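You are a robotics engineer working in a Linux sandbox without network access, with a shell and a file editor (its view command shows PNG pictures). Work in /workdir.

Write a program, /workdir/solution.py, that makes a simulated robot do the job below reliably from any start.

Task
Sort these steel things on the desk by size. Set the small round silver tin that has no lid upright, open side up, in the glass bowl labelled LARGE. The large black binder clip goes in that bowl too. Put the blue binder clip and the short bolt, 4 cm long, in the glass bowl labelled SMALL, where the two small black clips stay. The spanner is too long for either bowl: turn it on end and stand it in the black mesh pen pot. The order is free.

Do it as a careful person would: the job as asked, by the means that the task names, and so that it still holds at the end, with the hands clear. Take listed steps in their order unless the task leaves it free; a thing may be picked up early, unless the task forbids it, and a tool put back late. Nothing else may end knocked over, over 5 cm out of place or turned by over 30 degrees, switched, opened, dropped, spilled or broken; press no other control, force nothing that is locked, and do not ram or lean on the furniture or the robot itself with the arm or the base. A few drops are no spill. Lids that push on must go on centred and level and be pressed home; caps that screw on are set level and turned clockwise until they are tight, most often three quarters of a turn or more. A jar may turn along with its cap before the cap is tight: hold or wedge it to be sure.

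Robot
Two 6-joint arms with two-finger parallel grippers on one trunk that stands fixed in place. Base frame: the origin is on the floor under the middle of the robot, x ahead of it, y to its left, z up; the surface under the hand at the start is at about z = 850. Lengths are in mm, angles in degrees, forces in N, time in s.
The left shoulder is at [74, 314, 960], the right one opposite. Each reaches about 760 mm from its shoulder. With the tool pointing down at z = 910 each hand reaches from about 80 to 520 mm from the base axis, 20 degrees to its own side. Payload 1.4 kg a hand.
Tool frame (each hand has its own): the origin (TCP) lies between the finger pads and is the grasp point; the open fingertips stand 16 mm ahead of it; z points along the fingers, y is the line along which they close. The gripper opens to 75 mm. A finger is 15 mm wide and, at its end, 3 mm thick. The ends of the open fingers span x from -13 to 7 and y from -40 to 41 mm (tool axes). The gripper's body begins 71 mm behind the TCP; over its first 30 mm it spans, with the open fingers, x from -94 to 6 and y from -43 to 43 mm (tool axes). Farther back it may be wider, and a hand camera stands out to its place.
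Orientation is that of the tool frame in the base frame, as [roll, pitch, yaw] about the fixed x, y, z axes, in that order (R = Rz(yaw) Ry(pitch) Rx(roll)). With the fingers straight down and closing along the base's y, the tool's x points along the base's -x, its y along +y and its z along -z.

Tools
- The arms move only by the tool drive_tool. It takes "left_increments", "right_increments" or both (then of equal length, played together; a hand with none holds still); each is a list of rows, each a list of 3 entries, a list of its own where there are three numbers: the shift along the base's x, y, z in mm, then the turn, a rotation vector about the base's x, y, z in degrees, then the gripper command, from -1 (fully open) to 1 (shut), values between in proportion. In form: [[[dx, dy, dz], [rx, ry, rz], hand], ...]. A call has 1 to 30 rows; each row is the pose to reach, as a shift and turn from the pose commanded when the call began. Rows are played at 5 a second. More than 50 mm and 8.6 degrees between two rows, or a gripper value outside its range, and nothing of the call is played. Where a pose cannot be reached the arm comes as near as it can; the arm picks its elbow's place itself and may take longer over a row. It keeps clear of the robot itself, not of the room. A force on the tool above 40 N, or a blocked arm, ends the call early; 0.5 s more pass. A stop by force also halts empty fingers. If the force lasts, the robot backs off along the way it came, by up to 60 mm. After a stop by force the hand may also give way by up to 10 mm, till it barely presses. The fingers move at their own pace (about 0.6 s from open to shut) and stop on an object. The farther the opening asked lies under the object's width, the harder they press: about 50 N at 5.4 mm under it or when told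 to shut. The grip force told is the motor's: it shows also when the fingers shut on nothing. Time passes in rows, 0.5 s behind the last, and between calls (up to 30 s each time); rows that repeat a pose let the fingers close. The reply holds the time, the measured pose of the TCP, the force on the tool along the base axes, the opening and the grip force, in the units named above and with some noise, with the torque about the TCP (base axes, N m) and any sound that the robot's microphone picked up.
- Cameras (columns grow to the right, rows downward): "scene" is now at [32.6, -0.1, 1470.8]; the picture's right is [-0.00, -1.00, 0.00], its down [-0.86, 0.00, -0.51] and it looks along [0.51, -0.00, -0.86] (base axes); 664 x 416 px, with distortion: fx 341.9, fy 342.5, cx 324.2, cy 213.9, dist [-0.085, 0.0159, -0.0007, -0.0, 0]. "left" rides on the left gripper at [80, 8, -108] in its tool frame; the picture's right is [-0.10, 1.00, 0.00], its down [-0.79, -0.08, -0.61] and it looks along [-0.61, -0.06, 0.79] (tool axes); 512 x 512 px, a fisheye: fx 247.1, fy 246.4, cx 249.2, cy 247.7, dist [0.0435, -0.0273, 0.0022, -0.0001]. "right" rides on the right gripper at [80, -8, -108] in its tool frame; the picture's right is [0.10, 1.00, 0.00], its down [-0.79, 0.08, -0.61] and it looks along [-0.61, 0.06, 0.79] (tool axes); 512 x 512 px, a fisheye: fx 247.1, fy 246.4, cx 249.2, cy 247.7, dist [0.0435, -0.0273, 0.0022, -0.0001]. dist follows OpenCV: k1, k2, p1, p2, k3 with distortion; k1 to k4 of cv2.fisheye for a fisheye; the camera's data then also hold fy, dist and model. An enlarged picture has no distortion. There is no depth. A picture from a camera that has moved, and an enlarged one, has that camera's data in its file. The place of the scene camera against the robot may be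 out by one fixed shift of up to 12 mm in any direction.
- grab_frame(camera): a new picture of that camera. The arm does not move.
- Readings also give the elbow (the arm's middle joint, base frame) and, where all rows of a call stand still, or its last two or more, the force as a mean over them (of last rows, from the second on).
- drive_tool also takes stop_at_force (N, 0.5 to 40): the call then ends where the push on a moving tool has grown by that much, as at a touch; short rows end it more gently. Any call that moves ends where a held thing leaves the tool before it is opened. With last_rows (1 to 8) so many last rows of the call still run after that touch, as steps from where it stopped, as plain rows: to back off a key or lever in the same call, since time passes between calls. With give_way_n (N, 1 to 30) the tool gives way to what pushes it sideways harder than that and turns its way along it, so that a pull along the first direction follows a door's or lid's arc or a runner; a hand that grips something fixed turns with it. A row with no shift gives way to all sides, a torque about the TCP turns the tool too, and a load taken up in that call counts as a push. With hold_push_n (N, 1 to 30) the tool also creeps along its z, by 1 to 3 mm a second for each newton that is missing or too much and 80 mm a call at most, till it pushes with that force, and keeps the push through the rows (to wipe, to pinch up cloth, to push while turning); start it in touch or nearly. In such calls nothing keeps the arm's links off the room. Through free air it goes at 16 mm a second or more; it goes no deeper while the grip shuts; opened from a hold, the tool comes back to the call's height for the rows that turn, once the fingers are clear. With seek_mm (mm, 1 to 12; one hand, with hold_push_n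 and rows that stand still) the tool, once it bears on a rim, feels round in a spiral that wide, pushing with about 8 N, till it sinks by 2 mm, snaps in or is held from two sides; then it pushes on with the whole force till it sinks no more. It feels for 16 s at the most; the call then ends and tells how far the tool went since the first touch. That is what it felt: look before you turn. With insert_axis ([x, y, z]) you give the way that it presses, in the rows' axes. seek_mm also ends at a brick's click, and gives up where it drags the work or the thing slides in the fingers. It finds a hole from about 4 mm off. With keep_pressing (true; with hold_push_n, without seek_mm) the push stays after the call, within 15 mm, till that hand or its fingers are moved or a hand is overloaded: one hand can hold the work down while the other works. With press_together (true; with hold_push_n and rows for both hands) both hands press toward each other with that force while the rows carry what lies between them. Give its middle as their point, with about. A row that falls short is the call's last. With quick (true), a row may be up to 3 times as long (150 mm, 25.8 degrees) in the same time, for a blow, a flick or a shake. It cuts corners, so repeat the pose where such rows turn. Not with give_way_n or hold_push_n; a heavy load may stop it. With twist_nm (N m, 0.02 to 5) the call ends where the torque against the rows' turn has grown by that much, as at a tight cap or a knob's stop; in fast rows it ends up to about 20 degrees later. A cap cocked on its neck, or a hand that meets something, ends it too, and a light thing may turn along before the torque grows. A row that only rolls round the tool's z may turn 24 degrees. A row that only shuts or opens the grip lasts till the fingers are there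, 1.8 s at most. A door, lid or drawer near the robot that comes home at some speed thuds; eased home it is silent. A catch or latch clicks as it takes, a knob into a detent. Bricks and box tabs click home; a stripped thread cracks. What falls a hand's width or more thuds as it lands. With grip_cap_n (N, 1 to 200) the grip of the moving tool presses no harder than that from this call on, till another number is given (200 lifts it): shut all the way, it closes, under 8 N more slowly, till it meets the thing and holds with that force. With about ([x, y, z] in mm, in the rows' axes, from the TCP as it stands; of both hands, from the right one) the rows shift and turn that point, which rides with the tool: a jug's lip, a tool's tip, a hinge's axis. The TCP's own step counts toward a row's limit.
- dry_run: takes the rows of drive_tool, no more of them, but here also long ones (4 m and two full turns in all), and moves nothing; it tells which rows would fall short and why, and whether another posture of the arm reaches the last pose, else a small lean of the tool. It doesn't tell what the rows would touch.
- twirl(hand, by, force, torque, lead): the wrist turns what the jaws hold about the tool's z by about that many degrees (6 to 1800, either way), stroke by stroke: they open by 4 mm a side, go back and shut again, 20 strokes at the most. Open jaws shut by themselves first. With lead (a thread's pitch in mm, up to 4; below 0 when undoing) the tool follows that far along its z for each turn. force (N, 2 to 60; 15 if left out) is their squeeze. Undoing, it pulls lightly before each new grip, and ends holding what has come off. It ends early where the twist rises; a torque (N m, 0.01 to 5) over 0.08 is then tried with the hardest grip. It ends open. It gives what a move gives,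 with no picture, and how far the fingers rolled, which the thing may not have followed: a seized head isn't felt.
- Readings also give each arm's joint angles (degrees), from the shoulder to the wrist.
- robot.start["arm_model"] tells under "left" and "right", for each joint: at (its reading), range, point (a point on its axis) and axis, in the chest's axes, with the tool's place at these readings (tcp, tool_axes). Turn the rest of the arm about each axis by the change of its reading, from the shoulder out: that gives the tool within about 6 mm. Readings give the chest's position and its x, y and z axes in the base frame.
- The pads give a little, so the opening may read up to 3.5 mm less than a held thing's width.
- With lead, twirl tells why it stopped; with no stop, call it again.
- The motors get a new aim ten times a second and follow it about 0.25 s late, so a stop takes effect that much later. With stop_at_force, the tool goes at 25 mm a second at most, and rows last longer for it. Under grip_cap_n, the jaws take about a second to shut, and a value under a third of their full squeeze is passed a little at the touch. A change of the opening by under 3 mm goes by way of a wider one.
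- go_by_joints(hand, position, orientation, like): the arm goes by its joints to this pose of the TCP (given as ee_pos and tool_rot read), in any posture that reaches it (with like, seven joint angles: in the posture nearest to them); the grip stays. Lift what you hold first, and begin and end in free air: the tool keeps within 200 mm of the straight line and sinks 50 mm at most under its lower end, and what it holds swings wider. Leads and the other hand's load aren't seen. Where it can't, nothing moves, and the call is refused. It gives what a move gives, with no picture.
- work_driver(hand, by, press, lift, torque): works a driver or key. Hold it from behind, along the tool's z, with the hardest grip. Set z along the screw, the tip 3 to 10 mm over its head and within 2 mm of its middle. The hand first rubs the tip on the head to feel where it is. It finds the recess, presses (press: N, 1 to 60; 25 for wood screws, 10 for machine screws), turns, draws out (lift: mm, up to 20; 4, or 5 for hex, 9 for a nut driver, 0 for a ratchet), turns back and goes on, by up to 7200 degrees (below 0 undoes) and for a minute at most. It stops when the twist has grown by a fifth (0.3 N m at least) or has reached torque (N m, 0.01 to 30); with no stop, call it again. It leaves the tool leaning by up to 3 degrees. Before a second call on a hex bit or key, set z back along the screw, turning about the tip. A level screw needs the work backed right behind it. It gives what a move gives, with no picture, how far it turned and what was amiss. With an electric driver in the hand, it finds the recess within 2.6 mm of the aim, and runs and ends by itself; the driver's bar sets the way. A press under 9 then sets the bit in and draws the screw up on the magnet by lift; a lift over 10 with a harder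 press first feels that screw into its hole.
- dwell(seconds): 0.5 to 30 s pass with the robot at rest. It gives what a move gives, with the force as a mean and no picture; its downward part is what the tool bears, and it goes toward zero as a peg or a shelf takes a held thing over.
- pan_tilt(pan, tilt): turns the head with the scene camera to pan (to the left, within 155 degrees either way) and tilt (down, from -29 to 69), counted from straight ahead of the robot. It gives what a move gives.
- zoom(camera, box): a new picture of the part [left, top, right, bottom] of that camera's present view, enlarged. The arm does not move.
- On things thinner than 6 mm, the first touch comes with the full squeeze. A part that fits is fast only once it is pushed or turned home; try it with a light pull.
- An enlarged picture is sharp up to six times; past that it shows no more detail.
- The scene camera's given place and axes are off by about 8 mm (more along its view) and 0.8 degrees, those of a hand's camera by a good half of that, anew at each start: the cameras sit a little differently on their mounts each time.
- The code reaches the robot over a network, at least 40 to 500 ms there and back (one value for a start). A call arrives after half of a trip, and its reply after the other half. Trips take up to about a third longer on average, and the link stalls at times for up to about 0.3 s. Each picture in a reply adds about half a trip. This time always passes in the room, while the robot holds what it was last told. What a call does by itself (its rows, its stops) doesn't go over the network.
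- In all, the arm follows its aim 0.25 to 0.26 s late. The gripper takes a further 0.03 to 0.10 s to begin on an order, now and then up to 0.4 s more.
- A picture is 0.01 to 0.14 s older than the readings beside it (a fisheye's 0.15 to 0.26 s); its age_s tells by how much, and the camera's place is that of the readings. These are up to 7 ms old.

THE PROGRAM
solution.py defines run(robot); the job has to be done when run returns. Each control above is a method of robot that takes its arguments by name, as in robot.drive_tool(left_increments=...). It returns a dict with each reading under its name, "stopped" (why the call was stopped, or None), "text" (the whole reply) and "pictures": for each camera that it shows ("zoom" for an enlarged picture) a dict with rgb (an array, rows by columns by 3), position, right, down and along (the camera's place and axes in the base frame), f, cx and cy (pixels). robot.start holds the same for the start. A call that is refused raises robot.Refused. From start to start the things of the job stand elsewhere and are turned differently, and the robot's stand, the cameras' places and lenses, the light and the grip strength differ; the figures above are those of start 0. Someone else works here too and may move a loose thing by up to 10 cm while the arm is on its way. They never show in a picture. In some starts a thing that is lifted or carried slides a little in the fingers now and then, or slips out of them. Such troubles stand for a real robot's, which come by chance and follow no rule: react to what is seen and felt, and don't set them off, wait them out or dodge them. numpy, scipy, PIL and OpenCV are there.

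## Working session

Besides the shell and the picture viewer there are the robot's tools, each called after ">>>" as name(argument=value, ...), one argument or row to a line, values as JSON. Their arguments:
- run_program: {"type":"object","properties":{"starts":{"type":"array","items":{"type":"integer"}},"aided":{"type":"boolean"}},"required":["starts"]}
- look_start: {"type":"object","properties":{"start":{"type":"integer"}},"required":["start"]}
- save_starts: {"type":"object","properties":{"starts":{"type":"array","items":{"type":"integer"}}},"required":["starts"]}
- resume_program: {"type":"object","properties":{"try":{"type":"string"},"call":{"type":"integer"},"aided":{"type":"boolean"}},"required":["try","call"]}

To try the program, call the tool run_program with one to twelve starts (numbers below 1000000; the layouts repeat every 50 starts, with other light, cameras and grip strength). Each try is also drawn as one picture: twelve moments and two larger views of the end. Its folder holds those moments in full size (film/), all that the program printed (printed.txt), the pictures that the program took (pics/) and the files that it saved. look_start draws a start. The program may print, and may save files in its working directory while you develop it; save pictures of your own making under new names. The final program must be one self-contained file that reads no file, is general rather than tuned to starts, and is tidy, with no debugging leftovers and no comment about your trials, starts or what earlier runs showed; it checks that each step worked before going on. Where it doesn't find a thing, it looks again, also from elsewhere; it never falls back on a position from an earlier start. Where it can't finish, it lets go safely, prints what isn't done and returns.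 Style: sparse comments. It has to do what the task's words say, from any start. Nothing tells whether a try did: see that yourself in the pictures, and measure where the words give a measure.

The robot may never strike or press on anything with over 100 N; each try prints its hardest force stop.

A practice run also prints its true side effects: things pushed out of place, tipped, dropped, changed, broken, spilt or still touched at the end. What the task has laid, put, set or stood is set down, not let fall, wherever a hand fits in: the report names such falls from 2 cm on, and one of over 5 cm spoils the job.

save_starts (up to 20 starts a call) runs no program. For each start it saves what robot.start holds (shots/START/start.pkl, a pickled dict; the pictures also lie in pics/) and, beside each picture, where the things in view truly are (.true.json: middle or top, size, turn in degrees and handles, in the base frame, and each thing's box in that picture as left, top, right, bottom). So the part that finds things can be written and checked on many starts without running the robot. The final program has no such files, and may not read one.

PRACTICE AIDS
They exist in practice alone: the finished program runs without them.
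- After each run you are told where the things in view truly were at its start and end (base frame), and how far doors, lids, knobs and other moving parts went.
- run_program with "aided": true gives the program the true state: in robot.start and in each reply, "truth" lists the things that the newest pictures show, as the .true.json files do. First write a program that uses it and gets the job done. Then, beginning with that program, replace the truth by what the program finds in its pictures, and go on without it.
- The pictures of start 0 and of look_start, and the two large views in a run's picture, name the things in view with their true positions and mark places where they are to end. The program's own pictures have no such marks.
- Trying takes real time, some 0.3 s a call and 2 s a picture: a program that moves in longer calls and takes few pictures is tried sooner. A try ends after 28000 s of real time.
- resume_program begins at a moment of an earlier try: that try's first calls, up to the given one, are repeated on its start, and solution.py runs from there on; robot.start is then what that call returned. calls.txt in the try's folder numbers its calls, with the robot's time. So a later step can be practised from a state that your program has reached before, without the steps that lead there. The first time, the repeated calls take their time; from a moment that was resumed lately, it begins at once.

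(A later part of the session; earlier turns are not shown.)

View /workdir/runs/041_start444/film.png

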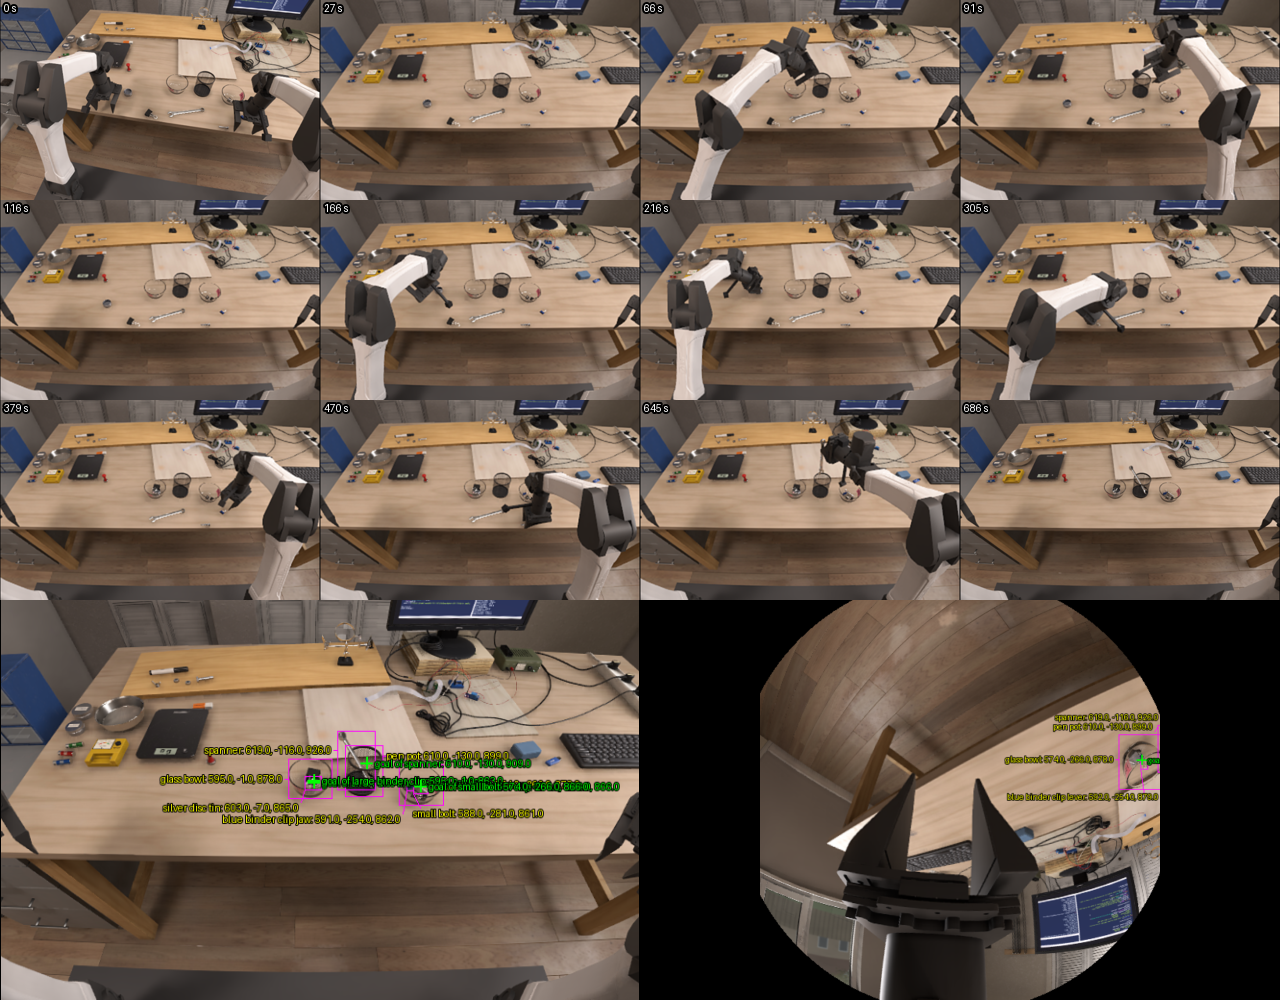

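View /workdir/runs/041_start445/film.png

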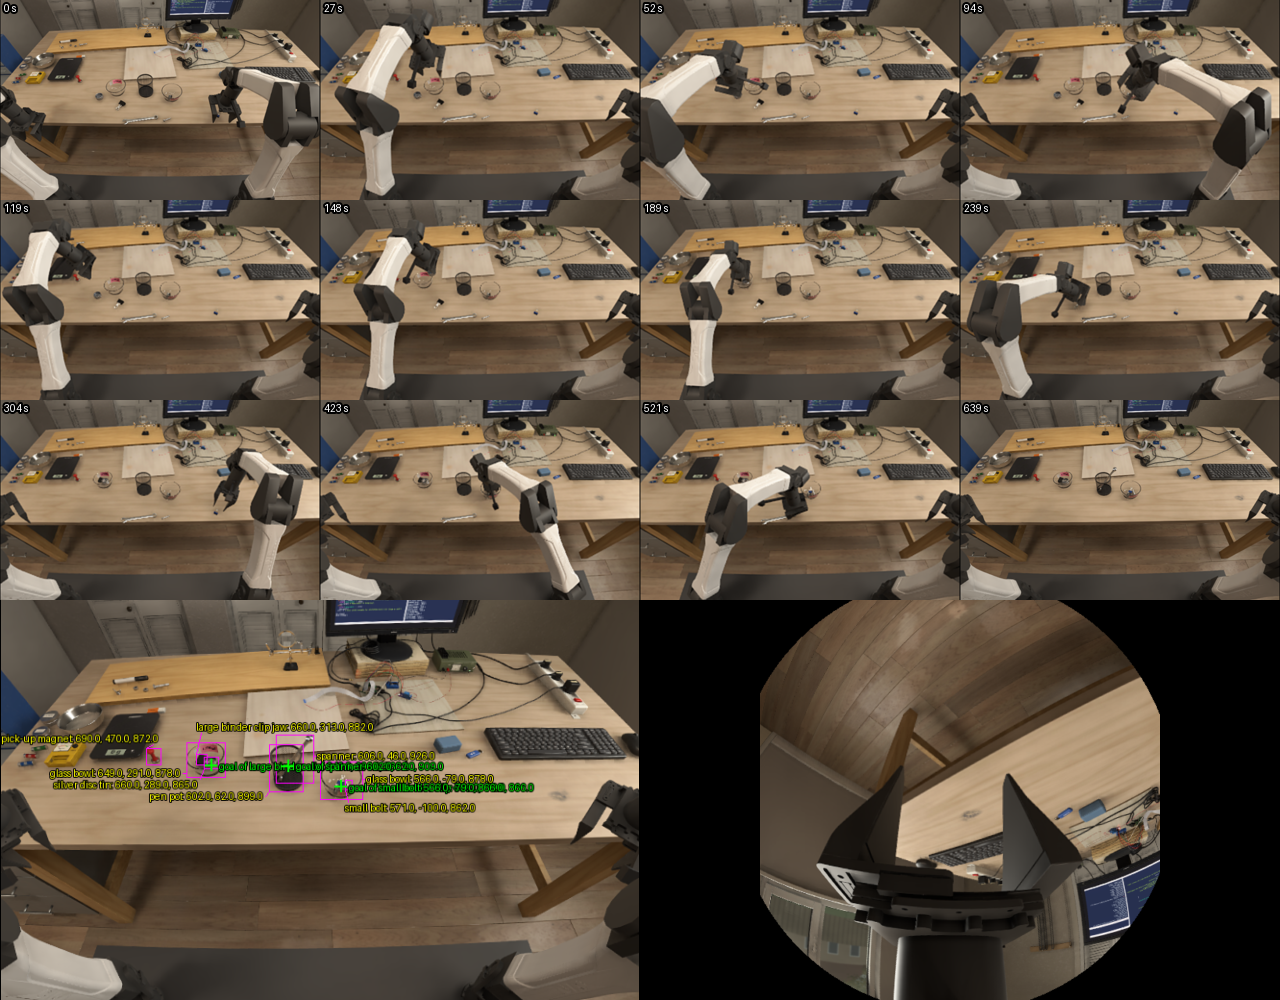

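>>> run_program(
  starts=[448,449,450,451,452,453,454,455,456,457,458,459],
)

```text
start 448: the program ran to its end; ended at 715 s after 449 calls; force stops 0; side effects: none; picture: runs/042_start448/film.png
truly, at the start (base frame, mm): silver disc tin middle [437.0, 266.0, 859.0], turned 85.0 degrees; LARGE bowl top [586.0, 296.0, 856.0], turned 44.0 degrees; large binder clip middle [421.0, 187.0, 856.0], turned 63.0 degrees; glass bowl middle [586.0, 296.0, 878.0], turned 44.0 degrees; blue binder clip middle [410.0, -227.0, 854.0], turned 160.0 degrees; glass bowl middle [581.0, -136.0, 878.0], turned -58.0 degrees; small bolt middle [439.0, -135.0, 856.0], turned 142.0 degrees; spanner middle [463.0, 45.0, 854.0], turned -71.0 degrees; pen pot middle [621.0, 51.0, 899.0], turned -90.0 degrees; blue binder clip lever middle [404.0, -243.0, 855.0], turned to -0.0 degrees (shut 0.0, open 160.0); blue binder clip lever middle [404.0, -243.0, 852.0], turned to -0.0 degrees (shut 0.0, open 160.0); blue binder clip jaw middle [410.0, -228.0, 856.0], turned to -0.0 degrees (shut 0.0, open 38.0); large binder clip lever middle [395.0, 200.0, 855.0], turned to -0.0 degrees (shut 0.0, open 160.0); large binder clip lever middle [396.0, 199.0, 850.0], turned to -0.0 degrees (shut 0.0, open 160.0); large binder clip jaw middle [420.0, 187.0, 860.0], turned to -0.0 degrees (shut 0.0, open 38.0); small binder clip jaw middle [605.0, -137.0, 867.0], turned to -0.0 degrees (shut 0.0, open 38.0)
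truly, at the end (base frame, mm): silver disc tin middle [588.0, 284.0, 865.0], turned 44.0 degrees; LARGE bowl top [586.0, 296.0, 856.0], turned 44.0 degrees; glass bowl middle [586.0, 296.0, 878.0], turned 44.0 degrees; glass bowl middle [581.0, -136.0, 878.0], turned -58.0 degrees; spanner middle [627.0, 68.0, 927.0], turned 67.0 degrees; pen pot middle [621.0, 51.0, 899.0], turned -90.0 degrees; large binder clip jaw middle [597.0, 315.0, 871.0], turned to -0.0 degrees (shut 0.0, open 38.0); usb stick middle [700.0, -550.0, 854.0], turned -65.0 degrees
truly, parts that move: blue binder clip lever turns from 0 (shut) to 160 (open) degrees: -0 at the start, -0 to -0 on the way, -0 at the end; blue binder clip lever turns from 0 (shut) to 160 (open) degrees: -0 at the start, -0 to -0 on the way, -0 at the end; blue binder clip jaw turns from 0 (shut) to 38 (open) degrees: -0 at the start, -0 to -0 on the way, -0 at the end; large binder clip lever turns from 0 (shut) to 160 (open) degrees: -0 at the start, -0 to -0 on the way, -0 at the end; large binder clip lever turns from 0 (shut) to 160 (open) degrees: -0 at the start, -0 to -0 on the way, -0 at the end; large binder clip jaw turns from 0 (shut) to 38 (open) degrees: -0 at the start, -0 to -0 on the way, -0 at the end; small binder clip jaw turns from 0 (shut) to 38 (open) degrees: -0 at the start, -0 to -0 on the way, -0 at the end; kitchen scale tare button slides from 0 (shut) to 2 (open) mm: -0 at the start, -0 to -0 on the way, -0 at the end
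Looking again: no way to set the spanner down was found.

start 449: the program ran to its end; ended at 579 s after 393 calls; force stops 0; side effects: none; picture: runs/042_start449/film.png
truly, at the start (base frame, mm): silver disc tin middle [507.0, 362.0, 859.0], turned 113.0 degrees; LARGE bowl top [567.0, 242.0, 856.0], turned 179.0 degrees; large binder clip middle [445.0, 134.0, 857.0], turned 13.0 degrees; glass bowl middle [567.0, 242.0, 878.0], turned 179.0 degrees; blue binder clip middle [377.0, -255.0, 854.0], turned -77.0 degrees; glass bowl middle [552.0, -158.0, 878.0], turned 107.0 degrees; small bolt middle [447.0, -168.0, 856.0], turned -74.0 degrees; spanner middle [380.0, 20.0, 854.0], turned 88.0 degrees; pen pot middle [505.0, 1.0, 899.0], turned -173.0 degrees; blue binder clip lever middle [393.0, -251.0, 855.0], turned to -0.0 degrees (shut 0.0, open 160.0); blue binder clip jaw middle [377.0, -255.0, 856.0], turned to -0.0 degrees (shut 0.0, open 38.0); blue binder clip lever middle [393.0, -251.0, 852.0], turned to -0.0 degrees (shut 0.0, open 160.0); small binder clip jaw middle [552.0, -153.0, 862.0], turned to -0.0 degrees (shut 0.0, open 38.0); foam screen wiper middle [680.0, -420.0, 865.0]; usb stick middle [650.0, -500.0, 854.0], turned -65.0 degrees; pick-up magnet middle [640.0, 470.0, 872.0], turned -90.0 degrees
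truly, at the end (base frame, mm): silver disc tin middle [576.0, 250.0, 865.0], turned 171.0 degrees; LARGE bowl top [567.0, 242.0, 856.0], turned 179.0 degrees; glass bowl middle [567.0, 242.0, 878.0], turned 179.0 degrees; blue binder clip middle [570.0, -167.0, 862.0], turned -103.0 degrees; glass bowl middle [557.0, -164.0, 878.0], turned 111.0 degrees; small bolt middle [555.0, -186.0, 861.0], turned -10.0 degrees; spanner middle [508.0, -16.0, 926.0], turned 98.0 degrees; pen pot middle [505.0, 2.0, 899.0], turned -173.0 degrees; pick-up magnet middle [640.0, 470.0, 872.0], turned -90.0 degrees; usb stick middle [650.0, -500.0, 854.0], turned -65.0 degrees; kitchen scale tare button middle [664.0, 545.0, 869.0], slid to -0.0 (shut 0.0, open 2.0); large binder clip lever middle [570.0, 245.0, 884.0], turned to 0.0 degrees (shut 0.0, open 160.0); large binder clip jaw middle [559.0, 222.0, 871.0], turned to -0.0 degrees (shut 0.0, open 38.0); foam screen wiper middle [680.0, -420.0, 865.0]
truly, parts that move: blue binder clip lever turns from 0 (shut) to 160 (open) degrees: -0 at the start, -0 to -0 on the way, -0 at the end; blue binder clip jaw turns from 0 (shut) to 38 (open) degrees: -0 at the start, -0 to -0 on the way, -0 at the end; blue binder clip lever turns from 0 (shut) to 160 (open) degrees: -0 at the start, -0 to -0 on the way, -0 at the end; small binder clip jaw turns from 0 (shut) to 38 (open) degrees: -0 at the start, -0 to -0 on the way, -0 at the end; kitchen scale tare button slides from 0 (shut) to 2 (open) mm: -0 at the start, -0 to -0 on the way, -0 at the end; large binder clip lever turns from 0 (shut) to 160 (open) degrees: -0 at the start, -0 to -0 on the way, 0 at the end; large binder clip jaw turns from 0 (shut) to 38 (open) degrees: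 -0 at the start, -0 to -0 on the way, -0 at the end; large binder clip lever turns from 0 (shut) to 160 (open) degrees: -0 at the start, -0 to -0 on the way, -0 at the end
Looking again: the tin is not where it was.

start 450: the program ran to its end; ended at 553 s after 380 calls; force stops 0; side effects: none; picture: runs/042_start450/film.png
truly, at the start (base frame, mm): silver disc tin middle [476.0, 340.0, 859.0], turned -1.0 degrees; LARGE bowl top [548.0, 189.0, 856.0], turned -7.0 degrees; large binder clip middle [389.0, 251.0, 857.0], turned 139.0 degrees; glass bowl middle [548.0, 189.0, 878.0], turned -7.0 degrees; blue binder clip middle [440.0, -184.0, 854.0], turned 117.0 degrees; glass bowl middle [541.0, -74.0, 878.0], turned -109.0 degrees; small bolt middle [370.0, -88.0, 856.0], turned -162.0 degrees; spanner middle [371.0, 133.0, 854.0], turned 92.0 degrees; pen pot middle [503.0, 60.0, 899.0], turned 6.0 degrees; blue binder clip lever middle [425.0, -191.0, 855.0], turned to -0.0 degrees (shut 0.0, open 160.0); blue binder clip lever middle [425.0, -191.0, 852.0], turned to -0.0 degrees (shut 0.0, open 160.0); blue binder clip jaw middle [440.0, -184.0, 856.0], turned to -0.0 degrees (shut 0.0, open 38.0); small binder clip jaw middle [555.0, -94.0, 867.0], turned to -0.0 degrees (shut 0.0, open 38.0); foam screen wiper middle [680.0, -420.0, 865.0]; usb stick middle [650.0, -500.0, 854.0], turned -65.0 degrees; large binder clip jaw middle [389.0, 250.0, 860.0], turned to -0.0 degrees (shut 0.0, open 38.0)
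truly, at the end (base frame, mm): silver disc tin middle [552.0, 179.0, 865.0], turned -1.0 degrees; LARGE bowl top [549.0, 190.0, 856.0], turned -9.0 degrees; large binder clip middle [549.0, 208.0, 867.0], turned -178.0 degrees; glass bowl middle [549.0, 190.0, 878.0], turned -9.0 degrees; blue binder clip middle [563.0, -66.0, 861.0], turned 99.0 degrees; glass bowl middle [541.0, -74.0, 878.0], turned -109.0 degrees; small bolt middle [533.0, -71.0, 861.0], turned -118.0 degrees; spanner middle [497.0, 43.0, 926.0], turned 64.0 degrees; pen pot middle [503.0, 60.0, 899.0], turned 6.0 degrees; pick-up magnet middle [640.0, 470.0, 872.0], turned -90.0 degrees; usb stick middle [650.0, -500.0, 854.0], turned -65.0 degrees; kitchen scale tare button middle [664.0, 545.0, 869.0], slid to -0.0 (shut 0.0, open 2.0); large binder clip jaw middle [549.0, 210.0, 871.0], turned to -0.0 degrees (shut 0.0, open 38.0); large binder clip lever middle [549.0, 188.0, 888.0], turned to -0.0 degrees (shut 0.0, open 160.0); foam screen wiper middle [680.0, -420.0, 865.0]; large binder clip lever middle [549.0, 185.0, 884.0], turned to 0.0 degrees (shut 0.0, open 160.0)
truly, parts that move: blue binder clip lever turns from 0 (shut) to 160 (open) degrees: -0 at the start, -0 to -0 on the way, -0 at the end; blue binder clip lever turns from 0 (shut) to 160 (open) degrees: -0 at the start, -0 to -0 on the way, -0 at the end; blue binder clip jaw turns from 0 (shut) to 38 (open) degrees: -0 at the start, -0 to -0 on the way, -0 at the end; small binder clip jaw turns from 0 (shut) to 38 (open) degrees: -0 at the start, -0 to -0 on the way, -0 at the end; large binder clip jaw turns from 0 (shut) to 38 (open) degrees: -0 at the start, -0 to -0 on the way, -0 at the end; large binder clip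 lever turns from 0 (shut) to 160 (open) degrees: -0 at the start, -0 to -0 on the way, -0 at the end; large binder clip lever turns from 0 (shut) to 160 (open) degrees: -0 at the start, -0 to -0 on the way, -0 at the end; large binder clip lever turns from 0 (shut) to 160 (open) degrees: -0 at the start, -0 to -0 on the way, 0 at the end

start 451: the program ran to its end; ended at 568 s after 390 calls; force stops 0; side effects: none; picture: runs/042_start451/film.png
truly, at the start (base frame, mm): silver disc tin middle [507.0, 287.0, 859.0], turned -125.0 degrees; LARGE bowl top [549.0, 126.0, 856.0], turned 74.0 degrees; large binder clip middle [454.0, 84.0, 857.0], turned 56.0 degrees; glass bowl middle [549.0, 126.0, 878.0], turned 74.0 degrees; blue binder clip middle [459.0, -289.0, 854.0], turned 103.0 degrees; glass bowl middle [540.0, -270.0, 878.0], turned 1.0 degrees; small bolt middle [507.0, -129.0, 856.0], turned 110.0 degrees; spanner middle [382.0, 20.0, 854.0], turned -110.0 degrees; pen pot middle [570.0, -10.0, 899.0], turned -80.0 degrees; blue binder clip lever middle [443.0, -293.0, 855.0], turned to -0.0 degrees (shut 0.0, open 160.0); blue binder clip lever middle [443.0, -293.0, 852.0], turned to -0.0 degrees (shut 0.0, open 160.0); blue binder clip jaw middle [459.0, -289.0, 856.0], turned to -0.0 degrees (shut 0.0, open 38.0); small binder clip jaw middle [553.0, -250.0, 867.0], turned to -0.0 degrees (shut 0.0, open 38.0); pick-up magnet middle [640.0, 420.0, 872.0], turned -90.0 degrees; foam screen wiper middle [680.0, -470.0, 865.0]; kitchen scale tare button middle [664.0, 495.0, 869.0], slid to -0.0 (shut 0.0, open 2.0)
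truly, at the end (base frame, mm): silver disc tin middle [561.0, 129.0, 865.0], turned -153.0 degrees; LARGE bowl top [549.0, 126.0, 856.0], turned 74.0 degrees; large binder clip middle [541.0, 106.0, 868.0], turned -28.0 degrees; glass bowl middle [549.0, 126.0, 878.0], turned 74.0 degrees; glass bowl middle [540.0, -268.0, 878.0], turned 2.0 degrees; spanner middle [493.0, -21.0, 926.0], turned 101.0 degrees; pen pot middle [487.0, -4.0, 899.0], turned -78.0 degrees; blue binder clip jaw middle [540.0, -281.0, 864.0], turned to -0.0 degrees (shut 0.0, open 38.0); pick-up magnet middle [640.0, 420.0, 872.0], turned -90.0 degrees; small binder clip jaw middle [545.0, -269.0, 862.0], turned to -0.0 degrees (shut 0.0, open 38.0); kitchen scale tare button middle [664.0, 495.0, 869.0], slid to -0.0 (shut 0.0, open 2.0); usb stick middle [650.0, -550.0, 854.0], turned -65.0 degrees; small binder clip jaw middle [553.0, -248.0, 867.0], turned to -0.0 degrees (shut 0.0, open 38.0); foam screen wiper middle [680.0, -470.0, 865.0]
truly, parts that move: blue binder clip lever turns from 0 (shut) to 160 (open) degrees: -0 at the start, -0 to -0 on the way, -0 at the end; blue binder clip lever turns from 0 (shut) to 160 (open) degrees: -0 at the start, -0 to -0 on the way, -0 at the end; blue binder clip jaw turns from 0 (shut) to 38 (open) degrees: -0 at the start, -0 to -0 on the way, -0 at the end; small binder clip jaw turns from 0 (shut) to 38 (open) degrees: -0 at the start, -0 to -0 on the way, -0 at the end; kitchen scale tare button slides from 0 (shut) to 2 (open) mm: -0 at the start, -0 to -0 on the way, -0 at the end; large binder clip jaw turns from 0 (shut) to 38 (open) degrees: -0 at the start, -0 to -0 on the way, -0 at the end; small binder clip lever turns from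 0 (shut) to 160 (open) degrees: -0 at the start, -0 to -0 on the way, -0 at the end; large binder clip lever turns from 0 (shut) to 160 (open) degrees: -0 at the start, -0 to -0 on the way, -0 at the end

start 452: the program ran to its end; ended at 476 s after 367 calls; force stops 0; side effects: none; picture: runs/042_start452/film.png
truly, at the start (base frame, mm): silver disc tin middle [428.0, 299.0, 859.0], turned -14.0 degrees; LARGE bowl top [613.0, 110.0, 856.0], turned 6.0 degrees; large binder clip middle [560.0, 236.0, 857.0], turned -79.0 degrees; glass bowl middle [613.0, 110.0, 878.0], turned 6.0 degrees; blue binder clip middle [420.0, -159.0, 854.0], turned -34.0 degrees; glass bowl middle [530.0, -229.0, 878.0], turned 76.0 degrees; small bolt middle [431.0, -260.0, 856.0], turned -173.0 degrees; spanner middle [486.0, 3.0, 854.0], turned 114.0 degrees; pen pot middle [613.0, -45.0, 899.0], turned 12.0 degrees; blue binder clip jaw middle [420.0, -159.0, 856.0], turned to -0.0 degrees (shut 0.0, open 38.0); small binder clip jaw middle [532.0, -224.0, 862.0], turned to -0.0 degrees (shut 0.0, open 38.0); blue binder clip lever middle [430.0, -145.0, 855.0], turned to -0.0 degrees (shut 0.0, open 160.0); blue binder clip lever middle [429.0, -145.0, 852.0], turned to -0.0 degrees (shut 0.0, open 160.0); large binder clip jaw middle [561.0, 236.0, 860.0], turned to -0.0 degrees (shut 0.0, open 38.0); large binder clip lever middle [588.0, 241.0, 857.0], turned to -0.0 degrees (shut 0.0, open 160.0); large binder clip lever middle [587.0, 241.0, 852.0], turned to -0.0 degrees (shut 0.0, open 160.0)
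truly, at the end (base frame, mm): silver disc tin middle [622.0, 103.0, 865.0], turned -84.0 degrees; LARGE bowl top [613.0, 110.0, 856.0], turned 6.0 degrees; large binder clip middle [594.0, 114.0, 867.0], turned -119.0 degrees; glass bowl middle [613.0, 110.0, 878.0], turned 6.0 degrees; glass bowl middle [531.0, -230.0, 878.0], turned 76.0 degrees; small bolt middle [527.0, -235.0, 860.0], turned 141.0 degrees; spanner middle [630.0, -39.0, 926.0], turned -161.0 degrees; pen pot middle [613.0, -45.0, 899.0], turned 12.0 degrees; small binder clip jaw middle [534.0, -221.0, 862.0], turned to -0.0 degrees (shut 0.0, open 38.0); blue binder clip jaw middle [552.0, -224.0, 864.0], turned to -0.0 degrees (shut 0.0, open 38.0)
truly, parts that move: blue binder clip jaw turns from 0 (shut) to 38 (open) degrees: -0 at the start, -0 to -0 on the way, -0 at the end; small binder clip jaw turns from 0 (shut) to 38 (open) degrees: -0 at the start, -0 to -0 on the way, -0 at the end; blue binder clip lever turns from 0 (shut) to 160 (open) degrees: -0 at the start, -0 to -0 on the way, -0 at the end; blue binder clip lever turns from 0 (shut) to 160 (open) degrees: -0 at the start, -0 to -0 on the way, -0 at the end; large binder clip jaw turns from 0 (shut) to 38 (open) degrees: -0 at the start, -0 to -0 on the way, -0 at the end; large binder clip lever turns from 0 (shut) to 160 (open) degrees: -0 at the start, -0 to -0 on the way, -0 at the end; large binder clip lever turns from 0 (shut) to 160 (open) degrees: -0 at the start, -0 to -0 on the way, 0 at the end; small binder clip lever turns from 0 (shut) to 160 (open) degrees: -0 at the start, -0 to -0 on the way, -0 at the end

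start 453: the program ran to its end; ended at 488 s after 362 calls; force stops 0; side effects: none; picture: runs/042_start453/film.png
truly, at the start (base frame, mm): silver disc tin middle [536.0, 367.0, 859.0], turned 171.0 degrees; LARGE bowl top [594.0, 156.0, 856.0], turned 122.0 degrees; large binder clip middle [440.0, 173.0, 857.0], turned -135.0 degrees; glass bowl middle [594.0, 156.0, 878.0], turned 122.0 degrees; glass bowl middle [578.0, -250.0, 878.0], turned -180.0 degrees; small bolt middle [503.0, -150.0, 856.0], turned 28.0 degrees; spanner middle [454.0, 37.0, 854.0], turned -115.0 degrees; pen pot middle [626.0, 6.0, 899.0], turned -79.0 degrees; blue binder clip lever middle [487.0, -228.0, 855.0], turned to -0.0 degrees (shut 0.0, open 160.0); blue binder clip lever middle [487.0, -228.0, 852.0], turned to -0.0 degrees (shut 0.0, open 160.0); blue binder clip jaw middle [483.0, -212.0, 856.0], turned to -0.0 degrees (shut 0.0, open 38.0); foam screen wiper middle [730.0, -470.0, 865.0]; large binder clip jaw middle [441.0, 172.0, 860.0], turned to -0.0 degrees (shut 0.0, open 38.0); pick-up magnet middle [690.0, 420.0, 872.0], turned -90.0 degrees; usb stick middle [700.0, -550.0, 854.0], turned -65.0 degrees; kitchen scale tare button middle [714.0, 495.0, 869.0], slid to -0.0 (shut 0.0, open 2.0)
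truly, at the end (base frame, mm): silver disc tin middle [604.0, 149.0, 865.0], turned 50.0 degrees; LARGE bowl top [594.0, 156.0, 856.0], turned 122.0 degrees; large binder clip middle [589.0, 174.0, 867.0], turned -149.0 degrees; glass bowl middle [594.0, 156.0, 878.0], turned 122.0 degrees; glass bowl middle [580.0, -248.0, 878.0], turned -180.0 degrees; small bolt middle [593.0, -233.0, 861.0], turned -44.0 degrees; spanner middle [638.0, -7.0, 926.0], turned 142.0 degrees; pen pot middle [626.0, 6.0, 899.0], turned -79.0 degrees; small binder clip jaw middle [575.0, -272.0, 864.0], turned to -0.0 degrees (shut 0.0, open 38.0); blue binder clip jaw middle [598.0, -262.0, 862.0], turned to -0.0 degrees (shut 0.0, open 38.0); pick-up magnet middle [690.0, 420.0, 872.0], turned -90.0 degrees; usb stick middle [700.0, -550.0, 854.0], turned -65.0 degrees
truly, parts that move: blue binder clip lever turns from 0 (shut) to 160 (open) degrees: -0 at the start, -0 to -0 on the way, -0 at the end; blue binder clip lever turns from 0 (shut) to 160 (open) degrees: -0 at the start, -0 to -0 on the way, -0 at the end; blue binder clip jaw turns from 0 (shut) to 38 (open) degrees: -0 at the start, -0 to -0 on the way, -0 at the end; large binder clip jaw turns from 0 (shut) to 38 (open) degrees: -0 at the start, -0 to -0 on the way, -0 at the end; kitchen scale tare button slides from 0 (shut) to 2 (open) mm: -0 at the start, -0 to -0 on the way, -0 at the end; large binder clip lever turns from 0 (shut) to 160 (open) degrees: -0 at the start, -0 to -0 on the way, -0 at the end; large binder clip lever turns from 0 (shut) to 160 (open) degrees: -0 at the start, -0 to -0 on the way, -0 at the end; small binder clip jaw turns from 0 (shut) to 38 (open) degrees: -0 at the start,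 -0 to -0 on the way, -0 at the end

start 454: the program ran to its end; ended at 626 s after 362 calls; force stops 0; side effects: none; picture: runs/042_start454/film.png
truly, at the start (base frame, mm): silver disc tin middle [481.0, 268.0, 859.0], turned -160.0 degrees; LARGE bowl top [650.0, 170.0, 856.0], turned -90.0 degrees; large binder clip middle [564.0, 190.0, 857.0], turned -117.0 degrees; glass bowl middle [650.0, 170.0, 878.0], turned -90.0 degrees; blue binder clip middle [501.0, -128.0, 854.0], turned 2.0 degrees; glass bowl middle [660.0, -234.0, 878.0], turned 179.0 degrees; small bolt middle [463.0, -77.0, 856.0], turned 67.0 degrees; spanner middle [520.0, 20.0, 854.0], turned -90.0 degrees; pen pot middle [634.0, 23.0, 899.0], turned 44.0 degrees; blue binder clip jaw middle [501.0, -128.0, 856.0], turned to -0.0 degrees (shut 0.0, open 38.0); blue binder clip lever middle [500.0, -111.0, 855.0], turned to -0.0 degrees (shut 0.0, open 160.0); foam screen wiper middle [780.0, -470.0, 865.0]; usb stick middle [750.0, -550.0, 854.0], turned -65.0 degrees; large binder clip jaw middle [565.0, 189.0, 860.0], turned to -0.0 degrees (shut 0.0, open 38.0); pick-up magnet middle [740.0, 420.0, 872.0], turned -90.0 degrees
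truly, at the end (base frame, mm): silver disc tin middle [644.0, 166.0, 865.0], turned -120.0 degrees; large binder clip middle [641.0, 167.0, 880.0], turned -88.0 degrees; glass bowl middle [649.0, 170.0, 878.0], turned -89.0 degrees; glass bowl middle [660.0, -234.0, 878.0], turned 179.0 degrees; spanner middle [617.0, 18.0, 926.0], turned 22.0 degrees; pen pot middle [634.0, 23.0, 899.0], turned 44.0 degrees
truly, parts that move: blue binder clip jaw turns from 0 (shut) to 38 (open) degrees: -0 at the start, -0 to -0 on the way, -0 at the end; blue binder clip lever turns from 0 (shut) to 160 (open) degrees: -0 at the start, -0 to -0 on the way, -0 at the end; large binder clip jaw turns from 0 (shut) to 38 (open) degrees: -0 at the start, -0 to -0 on the way, -0 at the end; large binder clip lever turns from 0 (shut) to 160 (open) degrees: -0 at the start, -0 to -0 on the way, -0 at the end; large binder clip lever turns from 0 (shut) to 160 (open) degrees: -0 at the start, -0 to -0 on the way, -0 at the end; blue binder clip lever turns from 0 (shut) to 160 (open) degrees: -0 at the start, -0 to -0 on the way, -0 at the end; blue binder clip lever turns from 0 (shut) to 160 (open) degrees: -0 at the start, -0 to -0 on the way, -0 at the end; kitchen scale tare button slides from 0 (shut) to 2 (open) mm: -0 at the start, -0 to -0 on the way, -0 at the end

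start 455: the program ran to its end; ended at 530 s after 378 calls; force stops 0; side effects: none; picture: runs/042_start455/film.png
truly, at the start (base frame, mm): silver disc tin middle [459.0, 295.0, 859.0], turned 178.0 degrees; LARGE bowl top [534.0, 82.0, 856.0], turned -86.0 degrees; large binder clip middle [423.0, 163.0, 857.0], turned -135.0 degrees; glass bowl middle [534.0, 82.0, 878.0], turned -86.0 degrees; blue binder clip middle [476.0, -283.0, 854.0], turned 21.0 degrees; glass bowl middle [524.0, -163.0, 878.0], turned -125.0 degrees; small bolt middle [396.0, -222.0, 856.0], turned -79.0 degrees; spanner middle [398.0, -6.0, 854.0], turned -98.0 degrees; pen pot middle [560.0, -30.0, 899.0], turned -90.0 degrees; blue binder clip lever middle [470.0, -267.0, 855.0], turned to -0.0 degrees (shut 0.0, open 160.0); blue binder clip jaw middle [476.0, -282.0, 856.0], turned to -0.0 degrees (shut 0.0, open 38.0); blue binder clip lever middle [470.0, -267.0, 852.0], turned to -0.0 degrees (shut 0.0, open 160.0); small binder clip jaw middle [532.0, -186.0, 867.0], turned to -0.0 degrees (shut 0.0, open 38.0); kitchen scale tare button middle [664.0, 445.0, 869.0], slid to -0.0 (shut 0.0, open 2.0); pick-up magnet middle [640.0, 370.0, 872.0], turned -90.0 degrees; foam screen wiper middle [680.0, -520.0, 865.0]
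truly, at the end (base frame, mm): silver disc tin middle [542.0, 73.0, 865.0], turned -179.0 degrees; LARGE bowl top [534.0, 82.0, 856.0], turned -86.0 degrees; large binder clip middle [534.0, 101.0, 867.0], turned -168.0 degrees; glass bowl middle [534.0, 82.0, 878.0], turned -86.0 degrees; blue binder clip middle [549.0, -149.0, 863.0], turned -72.0 degrees; glass bowl middle [526.0, -159.0, 878.0], turned -124.0 degrees; small bolt middle [518.0, -141.0, 862.0], turned 29.0 degrees; spanner middle [574.0, -20.0, 926.0], turned -148.0 degrees; pen pot middle [559.0, -30.0, 899.0], turned -90.0 degrees; usb stick middle [650.0, -600.0, 854.0], turned -65.0 degrees; pick-up magnet middle [640.0, 370.0, 872.0], turned -90.0 degrees; kitchen scale tare button middle [664.0, 445.0, 869.0], slid to -0.0 (shut 0.0, open 2.0); foam screen wiper middle [680.0, -520.0, 865.0]; small binder clip jaw middle [536.0, -181.0, 867.0], turned to -0.0 degrees (shut 0.0, open 38.0); cell tester middle [669.0, 675.0, 862.0], turned -90.0 degrees; small binder clip middle [536.0, -181.0, 865.0], turned 42.0 degrees
truly, parts that move: blue binder clip lever turns from 0 (shut) to 160 (open) degrees: -0 at the start, -0 to -0 on the way, -0 at the end; blue binder clip jaw turns from 0 (shut) to 38 (open) degrees: -0 at the start, -0 to -0 on the way, -0 at the end; blue binder clip lever turns from 0 (shut) to 160 (open) degrees: -0 at the start, -0 to -0 on the way, 0 at the end; small binder clip jaw turns from 0 (shut) to 38 (open) degrees: -0 at the start, -0 to -0 on the way, -0 at the end; kitchen scale tare button slides from 0 (shut) to 2 (open) mm: -0 at the start, -0 to -0 on the way, -0 at the end; large binder clip jaw turns from 0 (shut) to 38 (open) degrees: -0 at the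 start, -0 to -0 on the way, -0 at the end; large binder clip lever turns from 0 (shut) to 160 (open) degrees: -0 at the start, -0 to -0 on the way, -0 at the end; large binder clip lever turns from 0 (shut) to 160 (open) degrees: -0 at the start, -0 to -0 on the way, -0 at the end

start 456: the program ran to its end; ended at 543 s after 367 calls; force stops 0; side effects: none; picture: runs/042_start456/film.png
truly, at the start (base frame, mm): silver disc tin middle [463.0, 220.0, 859.0], turned -18.0 degrees; LARGE bowl top [570.0, 112.0, 856.0], turned 84.0 degrees; large binder clip middle [532.0, 7.0, 857.0], turned -170.0 degrees; glass bowl middle [570.0, 112.0, 878.0], turned 84.0 degrees; blue binder clip middle [433.0, -297.0, 854.0], turned -121.0 degrees; glass bowl middle [581.0, -201.0, 878.0], turned 62.0 degrees; small bolt middle [476.0, -151.0, 856.0], turned 29.0 degrees; spanner middle [442.0, 21.0, 854.0], turned 117.0 degrees; pen pot middle [622.0, -29.0, 899.0], turned 78.0 degrees; blue binder clip jaw middle [433.0, -297.0, 856.0], turned to -0.0 degrees (shut 0.0, open 38.0); blue binder clip lever middle [447.0, -306.0, 855.0], turned to -0.0 degrees (shut 0.0, open 160.0); blue binder clip lever middle [447.0, -306.0, 852.0], turned to -0.0 degrees (shut 0.0, open 160.0); small binder clip jaw middle [584.0, -197.0, 862.0], turned to -0.0 degrees (shut 0.0, open 38.0); pick-up magnet middle [690.0, 370.0, 872.0], turned -90.0 degrees; large binder clip lever middle [537.0, -21.0, 857.0], turned to -0.0 degrees (shut 0.0, open 160.0); large binder clip lever middle [537.0, -21.0, 852.0], turned to -0.0 degrees (shut 0.0, open 160.0)
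truly, at the end (base frame, mm): silver disc tin middle [581.0, 106.0, 865.0], turned -140.0 degrees; LARGE bowl top [570.0, 112.0, 856.0], turned 84.0 degrees; glass bowl middle [570.0, 112.0, 878.0], turned 84.0 degrees; glass bowl middle [581.0, -206.0, 878.0], turned 65.0 degrees; small bolt middle [576.0, -213.0, 860.0], turned -53.0 degrees; spanner middle [631.0, -14.0, 926.0], turned -134.0 degrees; pen pot middle [622.0, -29.0, 899.0], turned 78.0 degrees
truly, parts that move: blue binder clip jaw turns from 0 (shut) to 38 (open) degrees: -0 at the start, -0 to -0 on the way, -0 at the end; blue binder clip lever turns from 0 (shut) to 160 (open) degrees: -0 at the start, -0 to -0 on the way, -0 at the end; blue binder clip lever turns from 0 (shut) to 160 (open) degrees: -0 at the start, -0 to -0 on the way, -0 at the end; small binder clip jaw turns from 0 (shut) to 38 (open) degrees: -0 at the start, -0 to -0 on the way, -0 at the end; large binder clip lever turns from 0 (shut) to 160 (open) degrees: -0 at the start, -0 to -0 on the way, -0 at the end; large binder clip lever turns from 0 (shut) to 160 (open) degrees: -0 at the start, -0 to -0 on the way, -0 at the end; large binder clip jaw turns from 0 (shut) to 38 (open) degrees: -0 at the start, -0 to -0 on the way, -0 at the end; small binder clip lever turns from 0 (shut) to 160 (open) degrees: -0 at the start, -0 to -0 on the way, -0 at the end

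start 457: the program ran to its end; ended at 540 s after 367 calls; force stops 0; side effects: none; picture: runs/042_start457/film.png
truly, at the start (base frame, mm): silver disc tin middle [448.0, 458.0, 859.0], turned 94.0 degrees; LARGE bowl top [570.0, 242.0, 856.0], turned -1.0 degrees; large binder clip middle [370.0, 229.0, 857.0], turned -85.0 degrees; glass bowl middle [570.0, 242.0, 878.0], turned -1.0 degrees; blue binder clip middle [442.0, -310.0, 854.0], turned -25.0 degrees; glass bowl middle [519.0, -60.0, 878.0], turned 157.0 degrees; small bolt middle [413.0, -23.0, 856.0], turned -17.0 degrees; spanner middle [385.0, 101.0, 854.0], turned -96.0 degrees; pen pot middle [495.0, 102.0, 899.0], turned -17.0 degrees; blue binder clip jaw middle [443.0, -309.0, 856.0], turned to -0.0 degrees (shut 0.0, open 38.0); blue binder clip lever middle [450.0, -294.0, 855.0], turned to -0.0 degrees (shut 0.0, open 160.0); blue binder clip lever middle [450.0, -294.0, 852.0], turned to -0.0 degrees (shut 0.0, open 160.0); small binder clip jaw middle [515.0, -57.0, 862.0], turned to -0.0 degrees (shut 0.0, open 38.0); foam screen wiper middle [680.0, -420.0, 865.0]; usb stick middle [650.0, -500.0, 854.0], turned -65.0 degrees; large binder clip jaw middle [371.0, 229.0, 860.0], turned to -0.0 degrees (shut 0.0, open 38.0)
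truly, at the end (base frame, mm): silver disc tin middle [581.0, 241.0, 865.0], turned 3.0 degrees; LARGE bowl top [570.0, 242.0, 856.0], turned -1.0 degrees; large binder clip middle [552.0, 242.0, 867.0], turned -93.0 degrees; glass bowl middle [570.0, 242.0, 878.0], turned -1.0 degrees; glass bowl middle [522.0, -62.0, 878.0], turned 158.0 degrees; small bolt middle [533.0, -80.0, 861.0], turned 31.0 degrees; spanner middle [481.0, 92.0, 926.0], turned 37.0 degrees; pen pot middle [495.0, 102.0, 899.0], turned -17.0 degrees; pick-up magnet middle [640.0, 470.0, 872.0], turned -90.0 degrees; large binder clip jaw middle [550.0, 242.0, 871.0], turned to -0.0 degrees (shut 0.0, open 38.0); usb stick middle [650.0, -500.0, 854.0], turned -65.0 degrees; kitchen scale tare button middle [664.0, 545.0, 869.0], slid to -0.0 (shut 0.0, open 2.0); large binder clip lever middle [571.0, 241.0, 888.0], turned to -0.0 degrees (shut 0.0, open 160.0); large binder clip lever middle [575.0, 241.0, 884.0], turned to 0.0 degrees (shut 0.0, open 160.0); foam screen wiper middle [680.0, -420.0, 865.0]
truly, parts that move: blue binder clip jaw turns from 0 (shut) to 38 (open) degrees: -0 at the start, -0 to -0 on the way, -0 at the end; blue binder clip lever turns from 0 (shut) to 160 (open) degrees: -0 at the start, -0 to -0 on the way, -0 at the end; blue binder clip lever turns from 0 (shut) to 160 (open) degrees: -0 at the start, -0 to -0 on the way, -0 at the end; small binder clip jaw turns from 0 (shut) to 38 (open) degrees: -0 at the start, -0 to -0 on the way, -0 at the end; large binder clip jaw turns from 0 (shut) to 38 (open) degrees: -0 at the start, -0 to -0 on the way, -0 at the end; large binder clip lever turns from 0 (shut) to 160 (open) degrees: -0 at the start, -0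 to -0 on the way, -0 at the end; large binder clip lever turns from 0 (shut) to 160 (open) degrees: -0 at the start, -0 to -0 on the way, -0 at the end; large binder clip lever turns from 0 (shut) to 160 (open) degrees: -0 at the start, -0 to -0 on the way, 0 at the end

start 458: the program ran to its end; ended at 644 s after 377 calls; force stops 0; side effects: none; picture: runs/042_start458/film.png
truly, at the start (base frame, mm): silver disc tin middle [595.0, 430.0, 859.0], turned 136.0 degrees; LARGE bowl top [600.0, 262.0, 856.0], turned -44.0 degrees; large binder clip middle [467.0, 344.0, 857.0], turned 52.0 degrees; glass bowl middle [600.0, 262.0, 878.0], turned -44.0 degrees; blue binder clip middle [565.0, -78.0, 854.0], turned -102.0 degrees; glass bowl middle [643.0, -197.0, 878.0], turned -15.0 degrees; small bolt middle [597.0, -63.0, 856.0], turned 94.0 degrees; spanner middle [443.0, 50.0, 854.0], turned 65.0 degrees; pen pot middle [588.0, 43.0, 899.0], turned 164.0 degrees; blue binder clip jaw middle [565.0, -78.0, 856.0], turned to -0.0 degrees (shut 0.0, open 38.0); small binder clip jaw middle [662.0, -182.0, 867.0], turned to -0.0 degrees (shut 0.0, open 38.0); large binder clip lever middle [445.0, 362.0, 857.0], turned to -0.0 degrees (shut 0.0, open 160.0); large binder clip lever middle [445.0, 362.0, 852.0], turned to -0.0 degrees (shut 0.0, open 160.0); large binder clip jaw middle [466.0, 345.0, 860.0], turned to -0.0 degrees (shut 0.0, open 38.0); usb stick middle [700.0, -500.0, 854.0], turned -65.0 degrees; pick-up magnet middle [690.0, 470.0, 872.0], turned -90.0 degrees
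truly, at the end (base frame, mm): silver disc tin middle [608.0, 271.0, 865.0], turned 135.0 degrees; LARGE bowl top [600.0, 262.0, 856.0], turned -45.0 degrees; glass bowl middle [600.0, 262.0, 878.0], turned -45.0 degrees; glass bowl middle [644.0, -198.0, 878.0], turned -15.0 degrees; small bolt middle [664.0, -202.0, 861.0], turned -104.0 degrees; spanner middle [494.0, 16.0, 927.0], turned 7.0 degrees; pen pot middle [511.0, 21.0, 899.0], turned 161.0 degrees; large binder clip lever middle [605.0, 265.0, 884.0], turned to 0.0 degrees (shut 0.0, open 160.0); large binder clip lever middle [604.0, 262.0, 888.0], turned to -0.0 degrees (shut 0.0, open 160.0); pick-up magnet middle [690.0, 470.0, 872.0], turned -90.0 degrees; usb stick middle [700.0, -500.0, 854.0], turned -65.0 degrees; large binder clip jaw middle [602.0, 240.0, 871.0], turned to -0.0 degrees (shut 0.0, open 38.0)
truly, parts that move: blue binder clip jaw turns from 0 (shut) to 38 (open) degrees: -0 at the start, -0 to -0 on the way, -0 at the end; small binder clip jaw turns from 0 (shut) to 38 (open) degrees: -0 at the start, -0 to -0 on the way, -0 at the end; large binder clip lever turns from 0 (shut) to 160 (open) degrees: -0 at the start, -0 to -0 on the way, -0 at the end; large binder clip lever turns from 0 (shut) to 160 (open) degrees: -0 at the start, -0 to -0 on the way, -0 at the end; large binder clip jaw turns from 0 (shut) to 38 (open) degrees: -0 at the start, -0 to -0 on the way, -0 at the end; blue binder clip lever turns from 0 (shut) to 160 (open) degrees: 0 at the start, 0 to 0 on the way, -0 at the end; blue binder clip lever turns from 0 (shut) to 160 (open) degrees: -0 at the start, -0 to -0 on the way, -0 at the end; kitchen scale tare button slides from 0 (shut) to 2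 (open) mm: -0 at the start, -0 to -0 on the way, -0 at the end

start 459: the program ran to its end; ended at 553 s after 364 calls; force stops 0; side effects: none; picture: runs/042_start459/film.png
truly, at the start (base frame, mm): silver disc tin middle [411.0, 240.0, 859.0], turned -85.0 degrees; LARGE bowl top [550.0, 155.0, 856.0], turned 141.0 degrees; large binder clip middle [375.0, 22.0, 857.0], turned -114.0 degrees; glass bowl middle [550.0, 155.0, 878.0], turned 141.0 degrees; blue binder clip middle [415.0, -333.0, 854.0], turned -115.0 degrees; glass bowl middle [535.0, -181.0, 878.0], turned 80.0 degrees; small bolt middle [434.0, -174.0, 856.0], turned -140.0 degrees; spanner middle [438.0, -14.0, 854.0], turned -95.0 degrees; pen pot middle [566.0, -49.0, 899.0], turned -179.0 degrees; blue binder clip jaw middle [415.0, -334.0, 856.0], turned to -0.0 degrees (shut 0.0, open 38.0); blue binder clip lever middle [431.0, -341.0, 855.0], turned to -0.0 degrees (shut 0.0, open 160.0); small binder clip jaw middle [537.0, -176.0, 862.0], turned to -0.0 degrees (shut 0.0, open 38.0); large binder clip jaw middle [376.0, 22.0, 860.0], turned to -0.0 degrees (shut 0.0, open 38.0); large binder clip lever middle [401.0, 10.0, 857.0], turned to -0.0 degrees (shut 0.0, open 160.0); large binder clip lever middle [401.0, 10.0, 852.0], turned to -0.0 degrees (shut 0.0, open 160.0); pick-up magnet middle [640.0, 370.0, 872.0], turned -90.0 degrees
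truly, at the end (base frame, mm): silver disc tin middle [555.0, 166.0, 865.0], turned -108.0 degrees; LARGE bowl top [550.0, 155.0, 856.0], turned 140.0 degrees; large binder clip middle [543.0, 134.0, 867.0], turned -21.0 degrees; glass bowl middle [550.0, 155.0, 878.0], turned 140.0 degrees; blue binder clip middle [550.0, -190.0, 862.0], turned -129.0 degrees; glass bowl middle [537.0, -185.0, 878.0], turned 85.0 degrees; small bolt middle [530.0, -192.0, 862.0], turned 132.0 degrees; spanner middle [582.0, -41.0, 926.0], turned -152.0 degrees; pen pot middle [566.0, -49.0, 899.0], turned -179.0 degrees; usb stick middle [650.0, -600.0, 854.0], turned -65.0 degrees; foam screen wiper middle [680.0, -520.0, 865.0]; pick-up magnet middle [640.0, 370.0, 872.0], turned -90.0 degrees; kitchen scale tare button middle [664.0, 445.0, 869.0], slid to -0.0 (shut 0.0, open 2.0)
truly, parts that move: blue binder clip jaw turns from 0 (shut) to 38 (open) degrees: -0 at the start, -0 to -0 on the way, -0 at the end; blue binder clip lever turns from 0 (shut) to 160 (open) degrees: -0 at the start, -0 to -0 on the way, -0 at the end; small binder clip jaw turns from 0 (shut) to 38 (open) degrees: -0 at the start, -0 to -0 on the way, -0 at the end; large binder clip jaw turns from 0 (shut) to 38 (open) degrees: -0 at the start, -0 to -0 on the way, -0 at the end; large binder clip lever turns from 0 (shut) to 160 (open) degrees: -0 at the start, -0 to -0 on the way, -0 at the end; large binder clip lever turns from 0 (shut) to 160 (open) degrees: -0 at the start, -0 to -0 on the way, -0 at the end; kitchen scale tare button slides from 0 (shut) to 2 (open) mm: -0 at the start, -0 to -0 on the way, -0 at the end; cell tester spring contact slides from 0 (shut) to 1 (open) mm: -0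 at the start, -0 to -0 on the way, -0 at the end
```

```bash
cd /workdir; grep -n -i -E "truth|open\(|imread|imwrite|pickle|#D|debug|trial|start [0-9]|TODO" solution.py | head; grep -c "#" solution.py; grep -n "print(" solution.py; grep -n "^import\|^from" solution.py
```

```text
674:        def misfit(trial):
675:            error, moved = unpack(trial)
679:            return np.concatenate(parts + [trial[:3] * [0.01, 0.15, 0.15]])
1205:    def open(self, opening):
1666:        arm.open(STROKE)
1771:            self.use(arm).open(move.opening)
1799:            arm.open(move.opening)
1844:        arm.open(release.opening)
1862:        arm.open(arm.width + 14)
1875:                    arm.open(STROKE)
19
1906:                print(f"Clearing the hands: {trouble}.")
1909:                print(f"Not done: the {kind} has not been seen in its place.")
1911:            print("Not done: the tin does not stand open side up.")
1924:                print(f"Looking again: {trouble}.")
7:import copy
8:import functools
9:import itertools
11:import cv2
12:import numpy as np
13:from scipy.ndimage import distance_transform_edt, gaussian_filter1d, map_coordinates
14:from scipy.optimize import least_squares
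15:from scipy.spatial.transform import Rotation
```

```bash
cd /workdir; python3 dev/endsf.py 042_start448 042_start449 042_start450 042_start451 042_start452 042_start453; cp v/a.png v/a1.png; python3 dev/endsf.py 042_start454 042_start455 042_start456 042_start457 042_start458 042_start459; cp v/a.png v/a2.png
```

```text
(no output)
```

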